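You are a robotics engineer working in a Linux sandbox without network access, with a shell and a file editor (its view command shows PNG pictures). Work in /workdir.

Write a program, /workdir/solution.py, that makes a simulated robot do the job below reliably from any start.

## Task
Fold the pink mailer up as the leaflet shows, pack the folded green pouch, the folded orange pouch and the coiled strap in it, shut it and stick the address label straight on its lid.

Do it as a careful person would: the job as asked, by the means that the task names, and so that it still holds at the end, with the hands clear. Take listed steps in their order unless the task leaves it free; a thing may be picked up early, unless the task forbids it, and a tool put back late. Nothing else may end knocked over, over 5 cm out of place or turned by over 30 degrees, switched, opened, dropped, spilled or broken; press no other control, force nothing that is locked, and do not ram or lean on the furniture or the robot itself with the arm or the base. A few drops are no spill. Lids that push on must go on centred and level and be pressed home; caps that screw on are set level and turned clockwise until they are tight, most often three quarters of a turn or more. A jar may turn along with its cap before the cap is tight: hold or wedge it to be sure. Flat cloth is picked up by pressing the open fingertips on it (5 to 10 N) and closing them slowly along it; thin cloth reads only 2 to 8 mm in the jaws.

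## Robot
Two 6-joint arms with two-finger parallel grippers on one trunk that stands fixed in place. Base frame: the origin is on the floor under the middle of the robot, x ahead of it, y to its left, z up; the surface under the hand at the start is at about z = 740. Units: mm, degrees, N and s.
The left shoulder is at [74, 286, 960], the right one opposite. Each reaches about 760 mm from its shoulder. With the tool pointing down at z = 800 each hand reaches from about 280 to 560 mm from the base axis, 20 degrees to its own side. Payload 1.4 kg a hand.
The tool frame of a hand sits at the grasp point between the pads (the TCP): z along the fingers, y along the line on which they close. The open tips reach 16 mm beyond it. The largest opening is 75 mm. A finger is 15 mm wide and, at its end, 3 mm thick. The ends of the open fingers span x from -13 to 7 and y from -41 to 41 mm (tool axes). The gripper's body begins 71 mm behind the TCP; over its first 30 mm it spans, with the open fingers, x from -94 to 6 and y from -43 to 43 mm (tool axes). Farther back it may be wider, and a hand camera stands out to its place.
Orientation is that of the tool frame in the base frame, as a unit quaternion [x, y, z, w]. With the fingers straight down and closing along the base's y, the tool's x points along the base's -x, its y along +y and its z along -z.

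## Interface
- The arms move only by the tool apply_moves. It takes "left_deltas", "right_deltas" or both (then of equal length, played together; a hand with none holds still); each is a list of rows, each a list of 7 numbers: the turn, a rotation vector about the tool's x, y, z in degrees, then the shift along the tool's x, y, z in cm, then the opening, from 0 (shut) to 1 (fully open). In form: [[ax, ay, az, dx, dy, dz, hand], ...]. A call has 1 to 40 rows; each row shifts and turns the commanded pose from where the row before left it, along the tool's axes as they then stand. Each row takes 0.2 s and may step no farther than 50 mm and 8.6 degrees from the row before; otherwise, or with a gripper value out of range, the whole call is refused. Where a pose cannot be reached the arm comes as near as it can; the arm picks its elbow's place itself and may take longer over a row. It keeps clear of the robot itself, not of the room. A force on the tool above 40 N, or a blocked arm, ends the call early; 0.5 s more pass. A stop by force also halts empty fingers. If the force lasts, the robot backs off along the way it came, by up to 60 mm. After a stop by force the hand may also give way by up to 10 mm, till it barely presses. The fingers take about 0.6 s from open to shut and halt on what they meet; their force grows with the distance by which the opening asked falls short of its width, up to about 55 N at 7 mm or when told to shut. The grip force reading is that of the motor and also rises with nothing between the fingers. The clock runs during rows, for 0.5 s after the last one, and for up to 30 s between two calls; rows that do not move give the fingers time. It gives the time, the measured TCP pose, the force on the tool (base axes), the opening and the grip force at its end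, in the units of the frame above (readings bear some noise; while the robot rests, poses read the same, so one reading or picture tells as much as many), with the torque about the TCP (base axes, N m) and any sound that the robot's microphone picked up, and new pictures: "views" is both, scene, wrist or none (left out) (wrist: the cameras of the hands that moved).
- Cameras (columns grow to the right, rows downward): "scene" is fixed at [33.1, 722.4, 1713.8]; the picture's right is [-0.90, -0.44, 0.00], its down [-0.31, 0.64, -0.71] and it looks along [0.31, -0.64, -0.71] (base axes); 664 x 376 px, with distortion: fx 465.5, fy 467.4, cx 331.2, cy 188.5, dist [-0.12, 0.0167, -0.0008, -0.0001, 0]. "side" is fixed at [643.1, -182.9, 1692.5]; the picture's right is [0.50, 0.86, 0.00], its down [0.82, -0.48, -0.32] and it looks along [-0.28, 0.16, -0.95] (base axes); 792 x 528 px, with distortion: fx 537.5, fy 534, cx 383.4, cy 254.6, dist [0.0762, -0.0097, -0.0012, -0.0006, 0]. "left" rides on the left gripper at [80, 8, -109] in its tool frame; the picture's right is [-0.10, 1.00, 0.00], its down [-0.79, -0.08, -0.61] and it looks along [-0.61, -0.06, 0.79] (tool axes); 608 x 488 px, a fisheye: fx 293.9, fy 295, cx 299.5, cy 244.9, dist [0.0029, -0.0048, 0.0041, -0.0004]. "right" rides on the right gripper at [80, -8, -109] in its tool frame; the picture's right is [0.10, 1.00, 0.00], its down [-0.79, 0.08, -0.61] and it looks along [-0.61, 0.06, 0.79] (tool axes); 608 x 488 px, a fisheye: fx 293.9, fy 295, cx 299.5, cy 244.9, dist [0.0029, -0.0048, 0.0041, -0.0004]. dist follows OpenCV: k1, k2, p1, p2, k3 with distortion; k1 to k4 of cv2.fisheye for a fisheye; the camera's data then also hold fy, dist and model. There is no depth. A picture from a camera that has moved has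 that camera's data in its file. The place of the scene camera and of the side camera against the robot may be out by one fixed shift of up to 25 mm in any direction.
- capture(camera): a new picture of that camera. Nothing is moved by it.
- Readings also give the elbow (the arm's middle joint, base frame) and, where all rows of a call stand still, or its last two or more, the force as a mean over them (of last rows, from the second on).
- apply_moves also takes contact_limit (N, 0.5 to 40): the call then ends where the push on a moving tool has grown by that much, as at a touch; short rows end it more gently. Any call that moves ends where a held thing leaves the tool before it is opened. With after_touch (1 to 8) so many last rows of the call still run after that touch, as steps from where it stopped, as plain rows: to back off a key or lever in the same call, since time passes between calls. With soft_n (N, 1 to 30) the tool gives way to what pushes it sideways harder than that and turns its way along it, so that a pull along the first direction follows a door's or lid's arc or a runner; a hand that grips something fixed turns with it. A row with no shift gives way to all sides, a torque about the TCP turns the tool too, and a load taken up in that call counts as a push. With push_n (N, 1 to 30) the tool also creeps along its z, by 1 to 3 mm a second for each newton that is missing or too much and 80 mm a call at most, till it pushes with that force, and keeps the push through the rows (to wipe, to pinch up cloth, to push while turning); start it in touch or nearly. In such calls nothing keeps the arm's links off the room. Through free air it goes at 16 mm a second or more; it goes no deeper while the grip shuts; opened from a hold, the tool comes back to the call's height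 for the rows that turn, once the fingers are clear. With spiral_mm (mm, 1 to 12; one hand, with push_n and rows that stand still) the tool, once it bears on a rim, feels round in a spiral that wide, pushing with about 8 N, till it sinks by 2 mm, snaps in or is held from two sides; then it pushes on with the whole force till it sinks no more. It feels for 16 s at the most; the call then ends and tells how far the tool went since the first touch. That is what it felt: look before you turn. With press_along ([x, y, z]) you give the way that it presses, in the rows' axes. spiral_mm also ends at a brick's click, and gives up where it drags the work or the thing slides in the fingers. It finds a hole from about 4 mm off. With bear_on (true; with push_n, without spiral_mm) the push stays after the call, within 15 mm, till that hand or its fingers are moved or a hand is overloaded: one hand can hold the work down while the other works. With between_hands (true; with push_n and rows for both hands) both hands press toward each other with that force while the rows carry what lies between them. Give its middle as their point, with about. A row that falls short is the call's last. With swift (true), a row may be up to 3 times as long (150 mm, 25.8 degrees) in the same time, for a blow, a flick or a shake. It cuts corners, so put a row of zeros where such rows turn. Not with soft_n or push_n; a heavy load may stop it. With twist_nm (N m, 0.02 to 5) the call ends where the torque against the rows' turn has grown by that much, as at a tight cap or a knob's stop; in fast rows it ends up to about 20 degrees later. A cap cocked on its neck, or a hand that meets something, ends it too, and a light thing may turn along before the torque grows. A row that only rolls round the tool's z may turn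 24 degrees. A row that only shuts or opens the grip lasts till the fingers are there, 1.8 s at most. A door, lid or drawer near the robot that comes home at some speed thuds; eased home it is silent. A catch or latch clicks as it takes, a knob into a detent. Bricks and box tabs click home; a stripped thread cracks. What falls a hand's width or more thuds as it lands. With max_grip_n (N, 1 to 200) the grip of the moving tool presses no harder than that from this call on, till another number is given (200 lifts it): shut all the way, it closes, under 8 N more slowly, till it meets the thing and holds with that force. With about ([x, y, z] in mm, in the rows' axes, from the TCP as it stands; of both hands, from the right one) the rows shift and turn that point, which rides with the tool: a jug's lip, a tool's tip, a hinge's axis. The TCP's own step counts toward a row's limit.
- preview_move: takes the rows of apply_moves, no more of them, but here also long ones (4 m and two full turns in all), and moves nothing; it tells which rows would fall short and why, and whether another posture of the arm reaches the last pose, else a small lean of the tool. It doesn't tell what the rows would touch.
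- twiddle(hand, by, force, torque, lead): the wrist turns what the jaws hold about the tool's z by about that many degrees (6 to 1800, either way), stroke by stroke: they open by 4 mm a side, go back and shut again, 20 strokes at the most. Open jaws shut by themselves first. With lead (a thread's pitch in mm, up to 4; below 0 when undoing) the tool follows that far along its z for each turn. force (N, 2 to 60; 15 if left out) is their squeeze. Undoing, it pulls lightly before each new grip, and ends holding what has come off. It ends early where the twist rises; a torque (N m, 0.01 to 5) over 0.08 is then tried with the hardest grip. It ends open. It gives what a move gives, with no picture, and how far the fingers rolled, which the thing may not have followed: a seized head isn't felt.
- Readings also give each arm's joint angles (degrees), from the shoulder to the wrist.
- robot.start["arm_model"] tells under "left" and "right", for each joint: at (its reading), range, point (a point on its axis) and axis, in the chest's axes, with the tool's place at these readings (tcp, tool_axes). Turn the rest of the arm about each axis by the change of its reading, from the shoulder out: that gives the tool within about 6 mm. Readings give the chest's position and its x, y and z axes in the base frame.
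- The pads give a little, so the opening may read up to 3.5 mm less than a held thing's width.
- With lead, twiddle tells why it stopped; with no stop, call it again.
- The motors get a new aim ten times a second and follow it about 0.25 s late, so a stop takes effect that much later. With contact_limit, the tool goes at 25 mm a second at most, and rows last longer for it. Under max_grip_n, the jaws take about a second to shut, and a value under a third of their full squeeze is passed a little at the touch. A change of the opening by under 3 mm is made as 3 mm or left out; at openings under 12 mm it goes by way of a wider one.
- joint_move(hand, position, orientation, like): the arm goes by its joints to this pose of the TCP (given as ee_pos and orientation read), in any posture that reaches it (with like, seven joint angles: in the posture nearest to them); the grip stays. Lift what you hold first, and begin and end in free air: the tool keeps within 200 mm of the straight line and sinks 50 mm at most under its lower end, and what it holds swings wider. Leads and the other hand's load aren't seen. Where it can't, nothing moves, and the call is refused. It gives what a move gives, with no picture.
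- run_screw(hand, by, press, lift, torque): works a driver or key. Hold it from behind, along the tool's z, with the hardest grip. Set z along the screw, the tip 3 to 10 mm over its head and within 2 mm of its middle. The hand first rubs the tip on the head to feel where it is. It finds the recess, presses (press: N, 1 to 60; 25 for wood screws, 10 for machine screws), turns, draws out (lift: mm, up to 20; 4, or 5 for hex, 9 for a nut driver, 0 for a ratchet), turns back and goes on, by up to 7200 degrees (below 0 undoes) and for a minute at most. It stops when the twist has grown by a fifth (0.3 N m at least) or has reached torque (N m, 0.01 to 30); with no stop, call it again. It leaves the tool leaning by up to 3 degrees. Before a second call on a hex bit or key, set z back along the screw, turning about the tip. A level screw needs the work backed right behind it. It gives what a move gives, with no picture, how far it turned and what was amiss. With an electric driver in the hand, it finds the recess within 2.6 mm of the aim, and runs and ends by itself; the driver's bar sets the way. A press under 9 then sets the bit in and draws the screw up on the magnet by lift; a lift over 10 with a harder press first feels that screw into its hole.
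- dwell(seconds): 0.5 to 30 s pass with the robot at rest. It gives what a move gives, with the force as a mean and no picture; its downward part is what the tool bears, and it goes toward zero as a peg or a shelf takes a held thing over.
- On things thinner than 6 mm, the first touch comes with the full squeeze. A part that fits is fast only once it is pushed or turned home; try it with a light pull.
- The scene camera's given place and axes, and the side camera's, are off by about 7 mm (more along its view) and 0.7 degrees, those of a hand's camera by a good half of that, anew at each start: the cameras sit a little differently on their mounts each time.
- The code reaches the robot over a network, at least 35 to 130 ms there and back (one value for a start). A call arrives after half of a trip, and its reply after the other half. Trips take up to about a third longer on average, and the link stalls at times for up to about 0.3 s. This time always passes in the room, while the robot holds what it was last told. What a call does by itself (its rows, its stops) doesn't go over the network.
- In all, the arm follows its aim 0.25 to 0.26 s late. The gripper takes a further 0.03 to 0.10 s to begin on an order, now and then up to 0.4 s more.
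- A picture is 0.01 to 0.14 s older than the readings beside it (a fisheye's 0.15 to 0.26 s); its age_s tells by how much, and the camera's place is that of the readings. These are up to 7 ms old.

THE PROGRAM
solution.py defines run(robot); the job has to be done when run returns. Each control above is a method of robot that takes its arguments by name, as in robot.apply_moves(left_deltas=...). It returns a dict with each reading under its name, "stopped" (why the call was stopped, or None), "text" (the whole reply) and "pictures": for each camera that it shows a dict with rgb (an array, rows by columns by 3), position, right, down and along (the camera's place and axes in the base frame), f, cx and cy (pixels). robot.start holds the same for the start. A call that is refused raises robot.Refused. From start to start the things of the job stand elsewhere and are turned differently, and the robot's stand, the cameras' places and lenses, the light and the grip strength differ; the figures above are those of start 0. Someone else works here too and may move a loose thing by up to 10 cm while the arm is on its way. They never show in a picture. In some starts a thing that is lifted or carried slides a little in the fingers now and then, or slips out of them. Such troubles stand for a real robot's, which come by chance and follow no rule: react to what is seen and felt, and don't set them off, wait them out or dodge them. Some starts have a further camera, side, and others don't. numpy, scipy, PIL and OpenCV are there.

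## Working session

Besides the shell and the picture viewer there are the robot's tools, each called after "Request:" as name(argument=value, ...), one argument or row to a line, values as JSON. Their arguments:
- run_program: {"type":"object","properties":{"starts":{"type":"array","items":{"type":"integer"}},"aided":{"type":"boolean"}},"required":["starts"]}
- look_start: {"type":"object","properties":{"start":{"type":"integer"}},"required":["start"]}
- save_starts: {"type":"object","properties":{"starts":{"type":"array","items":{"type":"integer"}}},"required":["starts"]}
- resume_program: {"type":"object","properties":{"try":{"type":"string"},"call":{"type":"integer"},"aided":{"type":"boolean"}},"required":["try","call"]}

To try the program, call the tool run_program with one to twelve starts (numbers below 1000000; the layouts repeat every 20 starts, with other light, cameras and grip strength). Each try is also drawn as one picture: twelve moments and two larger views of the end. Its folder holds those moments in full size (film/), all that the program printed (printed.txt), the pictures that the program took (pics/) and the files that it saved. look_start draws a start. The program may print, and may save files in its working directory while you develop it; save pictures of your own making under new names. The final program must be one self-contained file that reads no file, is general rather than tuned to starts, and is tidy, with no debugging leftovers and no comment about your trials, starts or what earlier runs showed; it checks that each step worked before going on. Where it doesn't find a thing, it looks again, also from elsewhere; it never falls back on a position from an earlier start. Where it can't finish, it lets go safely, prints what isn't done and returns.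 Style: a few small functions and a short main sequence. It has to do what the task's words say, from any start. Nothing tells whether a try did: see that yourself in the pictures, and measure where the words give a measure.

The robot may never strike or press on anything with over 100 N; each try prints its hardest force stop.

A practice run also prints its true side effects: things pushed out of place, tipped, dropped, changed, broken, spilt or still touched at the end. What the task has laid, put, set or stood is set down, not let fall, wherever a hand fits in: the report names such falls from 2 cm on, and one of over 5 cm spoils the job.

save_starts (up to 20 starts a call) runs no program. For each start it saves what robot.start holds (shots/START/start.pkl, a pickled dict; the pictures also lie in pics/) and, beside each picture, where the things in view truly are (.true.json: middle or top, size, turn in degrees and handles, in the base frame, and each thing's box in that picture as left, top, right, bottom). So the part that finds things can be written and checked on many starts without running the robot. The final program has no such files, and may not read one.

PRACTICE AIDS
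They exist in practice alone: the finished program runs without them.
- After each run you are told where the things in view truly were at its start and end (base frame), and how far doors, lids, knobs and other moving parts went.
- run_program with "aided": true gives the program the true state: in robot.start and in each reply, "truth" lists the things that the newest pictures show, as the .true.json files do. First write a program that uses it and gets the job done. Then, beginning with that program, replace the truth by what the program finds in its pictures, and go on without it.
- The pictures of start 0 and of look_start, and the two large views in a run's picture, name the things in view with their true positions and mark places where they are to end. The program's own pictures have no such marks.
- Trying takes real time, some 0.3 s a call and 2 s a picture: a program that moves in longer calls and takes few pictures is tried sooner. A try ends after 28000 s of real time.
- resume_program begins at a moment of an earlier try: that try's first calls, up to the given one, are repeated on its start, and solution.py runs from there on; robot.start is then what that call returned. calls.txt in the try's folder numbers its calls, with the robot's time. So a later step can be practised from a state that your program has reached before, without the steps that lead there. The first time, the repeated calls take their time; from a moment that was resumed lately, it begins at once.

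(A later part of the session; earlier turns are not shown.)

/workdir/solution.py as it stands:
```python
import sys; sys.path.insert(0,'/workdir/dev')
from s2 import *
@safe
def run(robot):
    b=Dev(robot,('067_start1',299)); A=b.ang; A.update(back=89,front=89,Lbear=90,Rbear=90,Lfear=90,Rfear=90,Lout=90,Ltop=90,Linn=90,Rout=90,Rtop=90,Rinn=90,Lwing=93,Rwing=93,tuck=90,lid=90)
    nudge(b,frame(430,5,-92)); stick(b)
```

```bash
    for _ in range(3):
        label = job.things["label"]
        toward = (job.arms[LEFT].points[0] - label[:3, 3]) * (1, 1, 0)
        ways = (job.way(LEFT, (back, 0, 165), lean(leaning), OUT, 75, frame=flat(*label[:2, 3], np.degrees(np.arctan2(toward[1], toward[0])) + 180 + turn))
                for turn in (0, -35, -70) for leaning, back in ((10, 10), (25, 55), (40, 100)))
        way = next((way for way in ways if job.arms[LEFT].reaches(way, 6)), None)
        if way:
            job.travel(LEFT, way, max_grip_n=200)
            score, job.things["label"] = find_exactly("label", [job.view(LEFT)], label, 130)
            if score > 0.4 and apart(label, job.things["label"])[0] < 40:
                return
        if not way or score < 0.4:
            locate(job, "label")
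    raise Trouble("the label is not seen clearly")


def take_label(job, pinch):
    """Pinch the end that hangs over the feeder and peel the label off."""
    def at(v, z, gap=0):
        return label_way(job, job.things["label"], pinch, v, z, gap)
    job.travel(LEFT, at(-45, 140, 24))
    job.go(LEFT, at(-52, 82, 24))
    job.go(LEFT, at(-45, 76, 24), at(-29, 75, 24), speed=40)
    job.go(LEFT, *[at(-29, 75)] * 5, max_grip_n=30)
    job.go(LEFT, at(-31, 90), at(-35, 115), speed=20)
    job.go(LEFT, at(-35, 150), speed=40)


def label_in_hand(job, pinch):
    """How the label hangs in the fingers over the lid, seen by the other hand, against how it should."""
    job.travel(RIGHT, job.way(RIGHT, (95, 45, 150), lean(12), OUT, 75))
    frame = job.box @ LABEL_PLACE @ pose(rot(X, -pinch.pitch - 4), (0, -15, 125)) @ flat(0, 29, 0, -LOOKS["label"].height)
    score, seen = find("label", [job.view(RIGHT)], frame, 24, 1.5, np.arange(-30, 31, 1.5), 1)
    if score < 0.3:
        raise Trouble("the label is not in the fingers")
    return inv(frame) @ seen


def stick_label(job):
    """Lay the label on the lid far end first, hold it there while the fingers let go, and press it on."""
    see_label(job)
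    pinch, _ = plan_label(job)
    take_label(job, pinch)
    frame = job.box @ LABEL_PLACE

    def at(v, z, gap=0):
        return label_way(job, frame, pinch, v, z, gap)

    job.travel(LEFT, at(-15, 150))
    job.go(LEFT, at(-15, 125))
    slip = label_in_hand(job, pinch)
    frame = frame @ inv(flat(slip[0, 3], np.clip(slip[1, 3], -6, 6), yaw_of(slip), 0))
    job.go(RIGHT, press_way(job, 130, 40, 110))
    job.go(LEFT, at(-15, 108), speed=60)
    job.go(LEFT, at(-15, 101 + (pinch.pitch - 32)), at(-21, 88), at(-26, 76), at(-27, 68), speed=20)
    job.done.add("label laid")
    job.go(RIGHT, press_way(job, 25, 25, 90), press_way(job, 25, 25, 70))
    job.go(RIGHT, press_way(job, 25, 25, 61), press_way(job, 25, 25, 61, 8), speed=30)
    job.go(LEFT, at(-26, 70, 8), at(-25, 72, 12), at(-25, 72, 12), at(-52, 72, 12), speed=20)
    job.go(LEFT, at(-45, 125, 12))
    job.rest(LEFT)
    for u, v in ((0, 30), (38, 30), (19, 0), (0, -30), (38, -30)):
        job.go(RIGHT, raised(job.arms[RIGHT].goal, 0), raised(job.arms[RIGHT].goal, 12), press_way(job, u, v, 72),
               press_way(job, u, v, 62), press_way(job, u, v, 61, 7), speed=45)
    release(job, RIGHT, 70)
    job.look(RIGHT)


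def label_is_on(job):
    """Whether the label is seen lying straight on the lid."""
    if "label laid" not in job.done:
        return False
    job.travel(RIGHT, job.way(RIGHT, (50, 0, 140), lean(15), OUT, 75))
    plane = job.box @ LABEL_PLACE @ pose(p=(0, 0, LID_TOP - LOOKS["label"].height))
    score, seen = find("label", [job.view(RIGHT)], plane, 30, 1.5, np.arange(-30, 31, 1.5), 1)
    job.rest(RIGHT)
    if score < 0.3 or abs(yaw_of(inv(plane) @ seen)) > 10:
        raise Trouble("the label does not lie straight on the lid")
    return True


def label_mailer(job):
    """Stick the address label on the lid."""
    until(job, "bring the mailer within reach", lambda: apart(plan_label(job)[1], job.box)[0] < 1, push_mailer)
    until(job, "stick the label on", lambda: label_is_on(job), stick_label)


def pack(job):
    """Pack the green pouch, the orange pouch and the strap."""
    for name in ITEMS:
        until(job, f"pack the {name}", lambda: name in job.done, pack_item, name, tries=4)


STAGES = (survey, make_room, fold_walls, fold_sides, pack, close_mailer, label_mailer)


def run(robot):
    cv2.setNumThreads(1)
    job, left = Job(robot), list(STAGES)
    try:
        while left:
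            left[0](job)
            left.pop(0)
        print("The mailer is folded, packed, shut and labelled.")
    except Trouble as trouble:
        print(f"Stopped: {trouble}. Not done: {', '.join(stage.__name__.replace('_', ' ') for stage in left)}.")
        try:
            job.let_go()
        except Trouble as further:
            print(f"The hands could not be drawn back fully: {further}.")
E
cat > build.sh <<'E'
#!/bin/sh
# build.sh [dev] -> solution.py
cd /workdir/src; cat a_base.py b_vision.py c_job.py d_place.py e_fold.py f_close.py > main.py
if [ "$1" = dev ]; then (cat main.py; echo; echo "RESUME = ${2:-None}"; cat devtail.py) > ../solution.py; else cp main.py ../solution.py; fi
E
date
```

```text
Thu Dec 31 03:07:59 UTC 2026
```

```bash
cd /workdir; ls; ls src dev tmp; wc -l src/*; cat src/build.sh
```

```text
dev
pics
runs
shots
solution.py
src
start0
tmp
dev:
__pycache__
box.py
cal.py
cal_1.pkl
cal_2.pkl
dry.py
exp.py
flat.py
lib.py
plan.py
s2.py
steps.py

src:
a_base.py
b_vision.py
build.sh
c_job.py
d_place.py
e_fold.py
f_close.py

tmp:
cal.pkl
cam.py
col.py
dry_start1
ff.py
lay.py
leaf.png
lg.sh
log.sh
m_scene.png
m_side.png
mont.py
new.py
o.png
o2.png
ortho.png
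p1.py
p2.py
p3.py
p4.py
show.py
st.py
t1.py
t2.py
t3.py
t4.py
t5.py
t6.py
t7.py
t8.py
v1.py
v2.py
v3.py
v4.py
zoom.py
  314 src/a_base.py
  271 src/b_vision.py
    4 src/build.sh
  344 src/c_job.py
  285 src/d_place.py
  380 src/e_fold.py
  303 src/f_close.py
 1901 total
#!/bin/sh
# build.sh [dev] -> solution.py
cd /workdir/src; cat a_base.py b_vision.py c_job.py d_place.py e_fold.py f_close.py > main.py
if [ "$1" = dev ]; then (cat main.py; echo; echo "RESUME = ${2:-None}"; cat devtail.py) > ../solution.py; else cp main.py ../solution.py; fi
```

```bash
cd /workdir; cat src/a_base.py
```

```text
"""Fold the pink mailer, pack the pouches and the strap in it, shut it and label it.

Lengths are mm, angles degrees, forces N. The mailer's frame has its origin under the middle
of the base, u along the front wall to the right, v toward the lid and z up. Way points are
written for the right hand (side 1) and mirrored for the left one (side -1).
"""
import itertools
import re
from collections import namedtuple

import cv2
import numpy as np

TABLE = 740.0
CARD = 2.7
RIGHT, LEFT = 1, -1
FRONT, BACK = -1, 1
X, Y, Z = np.eye(3)
OUT, NEAR = X, -Y
TIP = np.array([0.0, 0.0, 16.0])
TRUNK = 178.0

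Way = namedtuple("Way", "pose gap load")
NO_LOAD = np.zeros(6)


class Trouble(Exception):
    """A step did not go as it should."""


# ---------------------------------------------------------------- geometry

def unit(v):
    return np.asarray(v, float) / np.linalg.norm(v)


def polar(angle):
    return np.array([np.cos(np.radians(angle)), np.sin(np.radians(angle))])


def rot(axis, angle):
    return cv2.Rodrigues(axis * np.radians(angle))[0]


def rotvec(R):
    sine = np.array([R[2, 1] - R[1, 2], R[0, 2] - R[2, 0], R[1, 0] - R[0, 1]]) / 2
    if np.linalg.norm(sine) < 1e-3 and np.trace(R) > 0:
        return np.degrees(sine)
    return np.degrees(cv2.Rodrigues(np.ascontiguousarray(R))[0].ravel())


def pose(R=np.eye(3), p=(0, 0, 0)):
    T = np.eye(4)
    T[:3, :3], T[:3, 3] = R, p
    return T


def inv(T):
    return pose(T[:3, :3].T, -T[:3, :3].T @ T[:3, 3])


def place(T, points):
    return np.asarray(points, float) @ T[:3, :3].T + T[:3, 3]


def hinge(point, axis, angle):
    R = rot(axis, angle)
    return pose(R, point - R @ point)


def nudge(x):
    """The pose made of a shift x[:3] and a rotation vector x[3:6]."""
    return pose(rot(x[3:6], 1), x[:3])


def blend(A, B, t):
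    R = A[:3, :3] @ rot(rotvec(A[:3, :3].T @ B[:3, :3]), t)
    return pose(R, A[:3, 3] * (1 - t) + B[:3, 3] * t)


def apart(A, B):
    """Distance and angle between two poses."""
    return np.linalg.norm(A[:3, 3] - B[:3, 3]), np.linalg.norm(rotvec(A[:3, :3].T @ B[:3, :3]))


def flat(x, y, yaw, z=TABLE):
    return pose(rot(Z, yaw), (x, y, z))


def yaw_of(T):
    return np.degrees(np.arctan2(T[1, 0], T[0, 0]))


def aim(along, camera):
    """Tool axes with the fingers along one direction and the camera's side toward another."""
    z = unit(along)
    x = unit(camera - z * np.dot(camera, z))
    return np.column_stack([x, np.cross(z, x), z])


def lean(inward, forward=0):
    """Finger direction that leans toward -u and toward +v by these angles."""
    return unit([-np.tan(np.radians(inward)), np.tan(np.radians(forward)), -1])


def slant(angle, bearing):
    """Finger direction that leans by an angle, toward -u at bearing 0 and toward +v at 90."""
    c, s = polar(angle)
    return np.array([-s * polar(bearing)[0], s * polar(bearing)[1], -c])


def rectangle(u0, u1, v0, v1):
    return [(u0, v0), (u1, v0), (u1, v1), (u0, v1)]


def rim(corners, step, z=0.0):
    """Points all round a polygon."""
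    corners = np.array(corners, float)
    points = np.vstack([np.linspace(a, b, int(np.linalg.norm(b - a) / step) + 1, endpoint=False)
                        for a, b in zip(corners, np.roll(corners, -1, 0))])
    return np.column_stack([points, np.full(len(points), z)])


def regress(errors, x, prior, sigma, tolerance):
    """One Gauss-Newton step that discounts errors beyond the tolerance."""
    now = errors(x)
    J = np.column_stack([(errors(x + step) - now) / 0.01 for step in np.eye(len(x)) * 0.01])
    change = np.zeros(len(x))
    for widen in (4, 2, 1, 1, 1):
        weighted = J.T / (1 + ((now + J @ change) / (tolerance * widen)) ** 2) ** 2
        change = -np.linalg.solve(weighted @ J + np.diag(sigma ** -2.0), weighted @ now + (x - prior) / sigma ** 2)
    return x + change, now + J @ change


# ---------------------------------------------------------------- the mailer

def mirrored(half):
    return half + [(-u, v) for u, v in half[::-1]]


def mailer_panels():
    """Each panel of the flat blank: its parent, a point on its crease, the crease's axis, its corners."""
    ear = [(92.4, 59.5), (140, 59.5), (144, 63.5), (144, 99.5), (120, 113), (92.4, 115)]
    wing = [(85, 121), (97.5, 123.5), (109, 131), (120, 142.5), (135.7, 165), (135.7, 202), (85, 220)]
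    panels = {
        "base": (None, (0, 0), X, rectangle(-95.7, 95.7, -56.6, 56.6)),
        "front": ("base", (0, -56.6), -X, mirrored([(3, -107), (7, -109.5), (10, -116.6), (93.5, -116.6), (93.5, -56.6)])),
        "back": ("base", (0, 56.6), X, rectangle(-93.5, 93.5, 56.6, 117.3)),
        "lid": ("back", (0, 117.3), X, rectangle(-85, 85, 117.3, 227.1)),
        "tuck": ("lid", (0, 227.1), X, mirrored([(80, 227.1), (80, 260), (78, 269), (74, 275.5), (68, 279.5), (60, 281)])),
    }
    for s in (RIGHT, LEFT):
        for name, parent, crease, corners in (
                ("outer", "base", 95.7, rectangle(95.7, 156.8, -57.6, 57.6)),
                ("top", ("outer", s), 156.8, rectangle(156.8, 163.6, -53, 53)),
                ("inner", ("top", s), 163.6, [(163.6, -53), (222, -50.3), (222, 50.3), (163.6, 53)]),
                ("front ear", "front", 92.4, [(u, -v) for u, v in ear]),
                ("back ear", "back", 92.4, ear),
                ("wing", "lid", 85, wing)):
            panels[name, s] = (parent, (s * crease, 0), -s * Y, [(s * u, v) for u, v in corners])
    return panels


PANELS = mailer_panels()
RIMS = {name: rim(panel[3], 8, CARD / 2) for name, panel in PANELS.items()}
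CREASES = list(PANELS)[1:]
FLAT = dict.fromkeys(CREASES, 0.0)
WALL = {FRONT: "front", BACK: "back"}
WALL_FOOT = np.array([56.6, CARD / 2])
LID_HINGE = np.array([56.6, 62.1])
LID_LENGTH = 109.8


def panel_frames(angles):
    frames = {"base": np.eye(4)}
    for name in CREASES:
        parent, (u, v), axis, _ = PANELS[name]
        frames[name] = frames[parent]
        if angles[name]:
            frames[name] = frames[parent] @ hinge(np.array([u, v, CARD / 2]), axis, angles[name])
    return frames


def panel_rims(angles):
    frames = panel_frames(angles)
    return [place(frames[name], RIMS[name]) for name in PANELS]


# ---------------------------------------------------------------- the arms

JOINTS = [0, 1, 3, 4, 5, 6]
GIVE = 57.3 / np.array([72, 72, 68, 10.3, 10.5, 10])
LINK_MASS = np.array([1.3, 1.0, 0.4, 0.35, 0.7])
# An arm's errors: joint offsets, tool pose, base pose, sag of five joints under their own weight.
ERROR_MEAN = np.r_[np.zeros(18), 0.05, 0, 0.6, 0.5, 0]
ERROR_SIGMA = np.array([2.0] * 6 + [3] * 3 + [0.5] * 3 + [3] * 3 + [1] * 3 + [0.1, 0.1, 0.5, 0.5, 0.5])


def read_pose(reading, name):
    q = unit(reading[name + "_orientation"])
    K = np.cross(np.eye(3), q[:3])
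    return pose(np.eye(3) + 2 * q[3] * K + 2 * K @ K, reading[name + "_ee_pos"])


def camera_pose(picture):
    u, _, v = np.linalg.svd(np.column_stack([picture["right"], picture["down"], picture["along"]]))
    return pose(u @ v, picture["position"])


def block(xs, ys, zs):
    return list(itertools.product(xs, ys, zs))


def hand_parts(gap):
    """Convex parts of a hand in its tool frame; the camera comes last."""
    parts = []
    for s in (1, -1):
        ends = [block((-7, 7), (s * gap / 2, s * (gap / 2 + 3)), (16,)),
                block((-33, 7), (s * gap / 2, s * (gap / 2 + 7)), (-9,)),
                block((-94, 7), (s * gap / 2, s * (gap / 2 + 28)), (-50, -70))]
        parts += [ends[0] + ends[1], ends[1] + ends[2]]
    return parts + [block((-94, 7), (-50, 50), (-62, -105)), block((-80, -8), (-40, 40), (-105, -200)),
                    block((0, 105), (-25, 25), (-100, -135))]


class Arm:
    """One arm's kinematics, its errors as far as they are known, and what it was last told."""

    def __init__(self, start, side):
        self.side, self.name = side, "right" if side == RIGHT else "left"
        model = start["arm_model"][self.name]
        chest = pose(np.array(start["chest axes"]).T, start["chest position"])
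        self.zero, self.limits = np.array(model["at"])[JOINTS], np.array(model["range"])[JOINTS]
        self.points = place(chest, np.array(model["point"])[JOINTS])
        self.axes = np.array([unit(chest[:3, :3] @ model["axis"][j]) for j in JOINTS])
        self.tool = self.command = read_pose(start, self.name)
        self.mount = self.camera = inv(self.tool) @ camera_pose(start["pictures"][self.name])
        self.errors = ERROR_MEAN
        self.joints = self.zero
        self.gap = min(75.0, start[self.name + "_finger_gap"])
        self.goal = Way(self.true_pose(), self.gap, NO_LOAD)

    def forward(self, q):
        """The tool's pose, and a point on each joint's axis with its direction."""
        T, points, axes = np.eye(4), [], []
        for point, axis, angle in zip(self.points, self.axes, q - self.zero):
            points.append(place(T, point))
            axes.append(T[:3, :3] @ axis)
            T = T @ hinge(point, axis, angle)
        return T @ self.tool, np.array(points), np.array(axes)

    def inverse(self, T, q=None):
        """Joint angles for a pose, and how far they stay from their limits (below 0: out of reach)."""
        if q is None:
            wrist = place(T, (-44, 0, -166)) - self.points[0]
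            bearing = np.degrees(np.arctan2(wrist[1], wrist[0]))
            q = np.array([bearing, 30, 90, 50, 90, 0])
            q[5] = rotvec(self.forward(q)[0][:3, :3].T @ T[:3, :3])[2]
        weight = np.array([1, 1, 1, 3, 3, 3.0])
        for _ in range(25):
            now, points, axes = self.forward(q)
            error = np.r_[T[:3, 3] - now[:3, 3], rotvec(T[:3, :3] @ now[:3, :3].T)] * weight
            if np.abs(error).max() < 0.05:
                break
            J = np.vstack([np.radians(np.cross(axes, now[:3, 3] - points)).T, axes.T]) * weight[:, None]
            step = np.linalg.solve(J.T @ J + 0.05 * np.eye(6), J.T @ error)
            q = q + step * min(1, 20 / np.abs(step).max())
        margin = np.minimum(q - self.limits[:, 0], self.limits[:, 1] - q).min()
        return q, margin if np.abs(error).max() < 1 else -99

    def weight_torques(self, q):
        T, points, axes = self.forward(q)
        centres = np.vstack([(points[1:4] + points[2:5]) / 2, points[5], place(T, (-40, 0, -100))])
        levers = np.array([LINK_MASS[j:] @ (centres[j:] - points[j + 1]) for j in range(5)]) / 1000
        return np.r_[0, (axes[1:] * np.cross(levers, -9.81 * Z)).sum(1)]

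    @staticmethod
    def base_error(errors):
        centre = pose(p=(350, 0, TABLE))
        return centre @ nudge(errors[12:18]) @ inv(centre)

    def true_pose(self, q=None, errors=None, torques=None):
        """Where the tool really is when the joints read q."""
        q = self.joints if q is None else q
        errors = self.errors if errors is None else errors
        torques = self.weight_torques(q) if torques is None else torques
        bent = q + errors[:6] + np.r_[0, errors[18:]] * torques
        return self.base_error(errors) @ self.forward(bent)[0] @ nudge(errors[6:12])

    def joints_for(self, way, q):
        """The joint angles to ask for, so that the soft arm is at the way point and bears its load."""
        bent = self.inverse(inv(self.base_error(self.errors)) @ way.pose @ inv(nudge(self.errors[6:12])), q)[0]
        q = bent - self.errors[:6]
        q = q - np.r_[0, self.errors[18:]] * self.weight_torques(q)
        if way.load.any():
            _, points, axes = self.forward(bent)
            give = GIVE * (axes * (np.cross((way.pose[:3, 3] - points) / 1000, way.load[:3]) + way.load[3:])).sum(1)
            q = q + give / max(1, np.abs(give).max() / 13.5, np.linalg.norm(give @ axes) / 27)
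        return q

    def reaches(self, way, margin=8):
        """Whether the hand can take this way point, clear of the trunk."""
        nearest = min(place(way.pose, part)[:, 0].min() for part in hand_parts(way.gap))
        return nearest > TRUNK and self.inverse(way.pose)[1] > margin

    def solids(self, gap):
        """Convex parts of the hand, the wrist and the forearm, where they are now."""
        T = self.true_pose()
        _, points, _ = self.forward(self.joints)
        cube = np.array(block((-1, 1), (-1, 1), (-1, 1)))
        links = [np.vstack([a + 42 * cube, b + 42 * cube])
                 for a, b in ((points[2], points[3]), (points[3], place(T, (-44, 0, -175))))]
        return links + [place(T, part) for part in hand_parts(gap)]
```

```bash
cd /workdir; cat src/b_vision.py
```

```text
# ---------------------------------------------------------------- seeing

def project(picture, points):
    """Pixels of points given in the camera's frame."""
    x, y, z = np.moveaxis(points, -1, 0)
    k = picture["dist"]
    if picture.get("model") == "fisheye":
        r = np.hypot(x, y) + 1e-9
        t = np.arctan2(r, z)
        t2 = np.minimum(t * t, 2.2)
        scale = t * (1 + t2 * (k[0] + t2 * (k[1] + t2 * (k[2] + t2 * k[3])))) / r
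        u, v = x * scale, y * scale
    else:
        a, b = x / np.maximum(z, 1), y / np.maximum(z, 1)
        r2 = np.minimum(a * a + b * b, 2)
        scale = 1 + r2 * (k[0] + r2 * (k[1] + r2 * k[4]))
        u = a * scale + 2 * k[2] * a * b + k[3] * (r2 + 2 * a * a)
        v = b * scale + k[2] * (r2 + 2 * b * b) + 2 * k[3] * a * b
    return np.stack([picture["f"] * u + picture["cx"], picture["fy"] * v + picture["cy"]], -1)


def sample(image, pixels):
    return cv2.remap(image, np.float32(pixels[..., 0]), np.float32(pixels[..., 1]), cv2.INTER_LINEAR)


class View:
    """A picture, its camera's pose, and the pixels that the arms leave clear."""

    def __init__(self, picture, camera, solids=()):
        self.picture, self.camera = picture, camera
        hidden = np.zeros(picture["rgb"].shape[:2], np.uint8)
        for solid in solids:
            a, b = np.triu_indices(len(solid), 1)
            points = place(inv(camera), np.linspace(solid[a], solid[b], 5).reshape(-1, 3))
            points = points[points[:, 2] > 0.1 * np.linalg.norm(points, axis=1)]
            if len(points) > 2:
                cv2.fillConvexPoly(hidden, cv2.convexHull(np.int32(project(picture, points))), 1)
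        if picture.get("model") == "fisheye":
            rows, columns = np.indices(hidden.shape)
            hidden[np.hypot(columns - picture["cx"], rows - picture["cy"]) > 1.07 * picture["f"]] = 1
        self.clear = 1 - cv2.dilate(hidden, np.ones((9, 9)))

    def pixels(self, points):
        return project(self.picture, place(inv(self.camera), points))

    def smooth(self):
        return cv2.GaussianBlur(np.float32(self.picture["rgb"]), (0, 0), 0.8)

    def magenta(self):
        """About linear in how much of a pixel the card covers, also where it is over-exposed."""
        rgb = self.smooth()
        return rgb @ np.float32([1, -2, 1]) + np.maximum(rgb[..., 1] - 170, 0)

    def colours(self):
        """Red against green, blue against green and brightness, all as logarithms."""
        red, green, blue = cv2.split(np.log(self.smooth() + 8))
        return red - green, blue - green, green

    def evidence(self, kind):
        """From -1 to 1 for each pixel, how much it looks like this kind of thing; 0 where it is hidden."""
        return np.clip(kind(*self.colours()), -1, 1) * self.clear

    def plan(self, image, plane, radius, step):
        """The image as it falls on a plane, as a square map with u along its columns."""
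        ticks = np.arange(-radius, radius + 0.1, step)
        u, v = np.meshgrid(ticks, ticks)
        return sample(np.float32(image), self.pixels(place(plane, np.dstack([u, v, 0 * u]))))

    def silhouette(self, box, angles, shrink=1):
        mask = np.zeros(self.clear[::shrink, ::shrink].shape, np.uint8)
        rims = panel_rims(angles)
        pixels = np.int32(self.pixels(place(box, np.vstack(rims))) * (16 / shrink))
        for outline in np.split(pixels, np.cumsum([len(r) for r in rims[:-1]])):
            cv2.fillPoly(mask, [outline], 1, shift=4)
        return mask


def pink(red, blue, light):
    """Pink card; where it is over-exposed it fades to white, which counts a little."""
    least = np.clip(0.17 - 0.3 * (light - 4.9), 0.05, 0.17)
    white = np.minimum((light - 5.27) / 0.05, (red + blue + 0.04) / 0.03)
    return np.maximum(np.minimum(red + blue - least, red - 0.75 * least) / 0.07, np.minimum(white, 0.35))


def paper(red, blue, light):
    return np.minimum((light - 4.75) / 0.25, (0.17 - red - blue) / 0.07)


def cream(red, blue, light):
    return np.minimum((light - 4.8) / 0.3, (-0.08 - blue) / 0.08)


def wood(red, blue, light):
    return np.minimum(np.minimum(red - 0.13, 0.15 - red - blue), -0.08 - blue) / 0.04


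def green(red, blue, light):
    return np.minimum(-0.1 - red, 0.3 - blue) / 0.12


def orange(red, blue, light):
    return (red - blue - 0.95) / 0.3


def navy(red, blue, light):
    return (blue - 0.25) / 0.1


def slate(red, blue, light):
    return np.minimum(0.08 - red, 4.75 - light) / 0.1


# A thing's look: its patches as colour and polygons, their height, and the turns that differ.
Look = namedtuple("Look", "patches height turns")
ENDS = rectangle(-48, -12, -23, 23), rectangle(12, 48, -23, 23)
BAND = rectangle(-11, 11, -24, 24)
LOOKS = {
    "mailer": Look([(pink, [panel[3] for panel in PANELS.values()])], CARD, 360),
    "green pouch": Look([(green, ENDS[:1]), (cream, [BAND]), (green, ENDS[1:])], 14, 180),
    "orange pouch": Look([(orange, ENDS[:1]), (cream, [BAND]), (pink, ENDS[1:])], 14, 360),
    "strap": Look([(navy, [[20 * polar(a) for a in range(0, 360, 20)]])], 12, 1),
    "label": Look([(paper, [rectangle(-30, 30, -40, 40)]), (slate, [rectangle(-58, 58, 42, 100)])], 75, 360),
}


def find(name, views, plane, radius, step, turns=None, patches=None):
    """The best place for a thing on a plane: a score up to 1 and its pose."""
    patches = LOOKS[name].patches[:patches]
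    level = plane @ pose(p=(0, 0, LOOKS[name].height))
    size = int(max(np.linalg.norm(o, axis=1).max() for _, outlines in patches for o in outlines) / step) + 6
    reach = (int(radius / step) + size) * step
    seen = np.maximum(sum(view.plan(view.clear, level, reach, step) for view in views), 1)
    maps = {kind: sum(view.plan(view.evidence(kind), level, reach, step) for view in views) / seen for kind in dict(patches)}
    found = []
    for turn in np.arange(0, LOOKS[name].turns, 6) if turns is None else turns:
        scores = 0
        for kind, outlines in patches:
            inside = np.zeros((2 * size + 1,) * 2, np.uint8)
            for outline in outlines:
                cv2.fillPoly(inside, [np.int32((np.array(outline) @ rot(Z, turn)[:2, :2].T / step + size) * 16)], 1, shift=4)
            around = cv2.dilate(inside, cv2.getStructuringElement(cv2.MORPH_ELLIPSE, (9, 9))) - inside
            template = np.float32(inside / inside.sum() - around / around.sum()) / (2 * len(patches))
            scores = scores + cv2.matchTemplate(maps[kind], template, cv2.TM_CCORR)
        _, score, _, spot = cv2.minMaxLoc(scores)
        found.append((score, *(np.array(spot) - int(radius / step)) * step, turn))
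    score, u, v, turn = max(found)
    return score, plane @ flat(u, v, turn, 0)


def find_exactly(name, views, plane, radius):
    score, rough = find(name, views, plane, radius, 3 if radius < 200 else 4)
    turns = np.arange(-7, 7.1, 1) if LOOKS[name].turns > 1 else [0]
    return score, find(name, views, rough, 8, 1, turns, 1 if name == "label" else None)[1]


def find_edges(view, magenta, pixels, normals, radius):
    """Along each normal, how far out the pink ends, and whether it clearly does."""
    reach = np.arange(-radius - 3, radius + 3.1, 0.5)
    lines = pixels[:, None] + reach[:, None] * normals[:, None]
    profile = sample(magenta[1], lines)
    seen = sample(np.float32(view.clear), lines) > 0.99
    drop = cv2.GaussianBlur(profile[:, :-6] - profile[:, 6:], (5, 1), 1) * seen[:, :-6] * seen[:, 6:]
    best = np.argmax(drop * (1 - 0.5 * (reach[3:-3] / (radius + 2)) ** 2), 1)
    offset = reach[3:-3][best]
    level = sample(magenta[0], pixels[:, None] + (offset[:, None] + np.arange(-3, 3.1, 0.5))[..., None] * normals[:, None])
    high, low = level[:, :2].mean(1, keepdims=True), level[:, -2:].mean(1, keepdims=True)
    offset = offset + (np.clip((level - low) / np.maximum(high - low, 1e-3), 0, 1).sum(1) - 6.5) / 2
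    return offset, drop[np.arange(len(best)), best] > 0.7


def outline_points(view, box, angles):
    """The rim points that lie on the mailer's visible outline, with their outward normals in the picture."""
    frames, rims = panel_frames(angles), panel_rims(angles)
    points = place(box, np.vstack(rims))
    ahead = place(box, np.vstack([np.roll(r, -1, 0) for r in rims]))
    faces = np.vstack([np.tile((box @ frames[name])[:3, 2], (len(RIMS[name]), 1)) for name in PANELS])
    pixels = view.pixels(points)
    along = view.pixels(ahead) - pixels
    normals = along[:, ::-1] * (1, -1) / (np.linalg.norm(along, axis=1, keepdims=True) + 1e-9)
    shape = np.float32(view.silhouette(box, angles))
    out, within = (sample(shape, pixels[:, None] + sign * np.array([[3.0], [6.0]]) * normals[:, None]).max(1) for sign in (1, -1))
    normals[within < out] *= -1
    bulge = np.abs(((view.pixels(points + faces * CARD / 2) - pixels) * normals).sum(1))
    clear = sample(np.float32(view.clear), pixels[:, None] + np.array([[-4.0], [4.0]]) * normals[:, None]).min(1) > 0.99
    chosen = np.flatnonzero((np.minimum(out, within) < 0.01) & clear & (np.linalg.norm(along, axis=1) > 1))
    return chosen, pixels[chosen], normals[chosen], bulge[chosen]


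def fit_outline(view, box, angles, loose, camera_sigma, box_sigma, radii):
    """Fit camera, mailer and loose creases to the pink outline; also tell how many of its points agree."""
    magenta = view.magenta(), np.clip(pink(*view.colours()), -1, 1)
    sigma = np.r_[np.repeat(camera_sigma, 3), box_sigma, box_sigma, box_sigma / 2, [5.0] * len(loose)]
    x = prior = np.zeros(len(sigma))
    camera, agree, total = view.camera, 0, 1

    def state(x):
        return camera @ nudge(x), box @ flat(*x[6:9], 0), {**angles, **{n: angles[n] + d for n, d in zip(loose, x[9:])}}

    for radius in radii:
        view.camera, *now = state(x)
        chosen, pixels, normals, bulge = outline_points(view, *now)
        if len(chosen) < 20:
            break
        offset, sharp = find_edges(view, magenta, pixels, normals, radius)
        target = (pixels * normals).sum(1) + offset - bulge

        def errors(x):
            eye, frame, folds = state(x)
            seen = project(view.picture, place(inv(eye) @ frame, np.vstack(panel_rims(folds))[chosen]))
            return ((seen * normals).sum(1) - target)[sharp] / 1.5

        x, left = regress(errors, x, prior, sigma, max(radius / 8, 0.7))
        agree, total = (np.abs(left) < 1.3).sum(), len(chosen)
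    view.camera = camera
    return (*state(x), agree, agree / total)


def search_mailer(view, box, angles, unsure, steps):
    """Move the mailer and its unsure creases till its silhouette covers the pink best."""
    evidence = np.ascontiguousarray(view.evidence(pink)[::2, ::2])

    def cover(frame, folds):
        return float((evidence * view.silhouette(frame, folds, 2)).sum())

    def swing(folds):
        for name, (low, high) in unsure.items():
            trials = [{**folds, name: a} for a in (folds[name], *np.arange(low, high + 1, 5.0))]
            folds = max(trials, key=lambda f: cover(box, f) - 0.5 * abs(f[name] - angles[name]))
        return folds

    folds = swing(angles)
    for step, count in steps:
        shifts = np.arange(-count, count + 1) * step
        trials = [box @ flat(u, v, turn, 0) for u in shifts for v in shifts for turn in (0, -step / 2, step / 2)]
        box = max(trials, key=lambda frame: cover(frame, folds))
    return box, swing(folds)


def finger_edges():
    """Points on the edges of the open fingertips, each with a second point on the edge and one inside."""
    edges = []
    for a, b, inside in (((7, 40.3, 15), (7, 44.1, -7), (7, 37.5, 0)), ((7, 38.1, 16), (7, 39.7, 16), (7, 38.5, 0)),
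                         ((6, 37.5, 16), (-5, 37.5, 16), (7, 40.5, 0))):
        edges += [np.array([p, p + 0.01 * np.subtract(b, a), inside]) * (1, s, 1) for p in np.linspace(a, b, 8) for s in (1, -1)]
    return np.array(edges)


def find_mount(arm, views):
    """The hand camera's pose on the tool, from where the open fingers stand out against the pink card."""
    magenta, edges = np.mean([view.magenta() for view in views], 0), finger_edges()

    def seen(shift):
        point, ahead, inside = np.moveaxis(project(views[0].picture, place(inv(arm.mount), edges - shift)), 1, 0)
        normals = (ahead - point)[:, ::-1] * (1, -1) / np.linalg.norm(ahead - point, axis=1, keepdims=True)
        return point, normals * np.sign(((point - inside) * normals).sum(1, keepdims=True))

    def profile(shift, reach):
        point, normals = seen(shift)
        return sample(magenta, point[:, None] + np.array(reach)[:, None] * normals[:, None])

    ticks = np.arange(-12, 12.1, 2)
    shift = max(np.array(block(ticks, ticks, ticks[::2])), key=lambda s: np.diff(profile(s, (-1.5, 1.5))).mean())
    for _ in range(5):
        point, normals = seen(shift)
        level = profile(shift, np.arange(-2.5, 2.6, 0.5))
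        low, high = level[:, :2].mean(1, keepdims=True), level[:, -2:].mean(1, keepdims=True)
        offset = (5.5 - np.clip((level - low) / np.maximum(high - low, 1e-3), 0, 1).sum(1)) / 2
        shift = regress(lambda s: ((seen(s)[0] - point) * normals).sum(1) - offset, shift, 0, np.full(3, 6.0), 1.5)[0]
    return pose(p=shift) @ arm.mount
```

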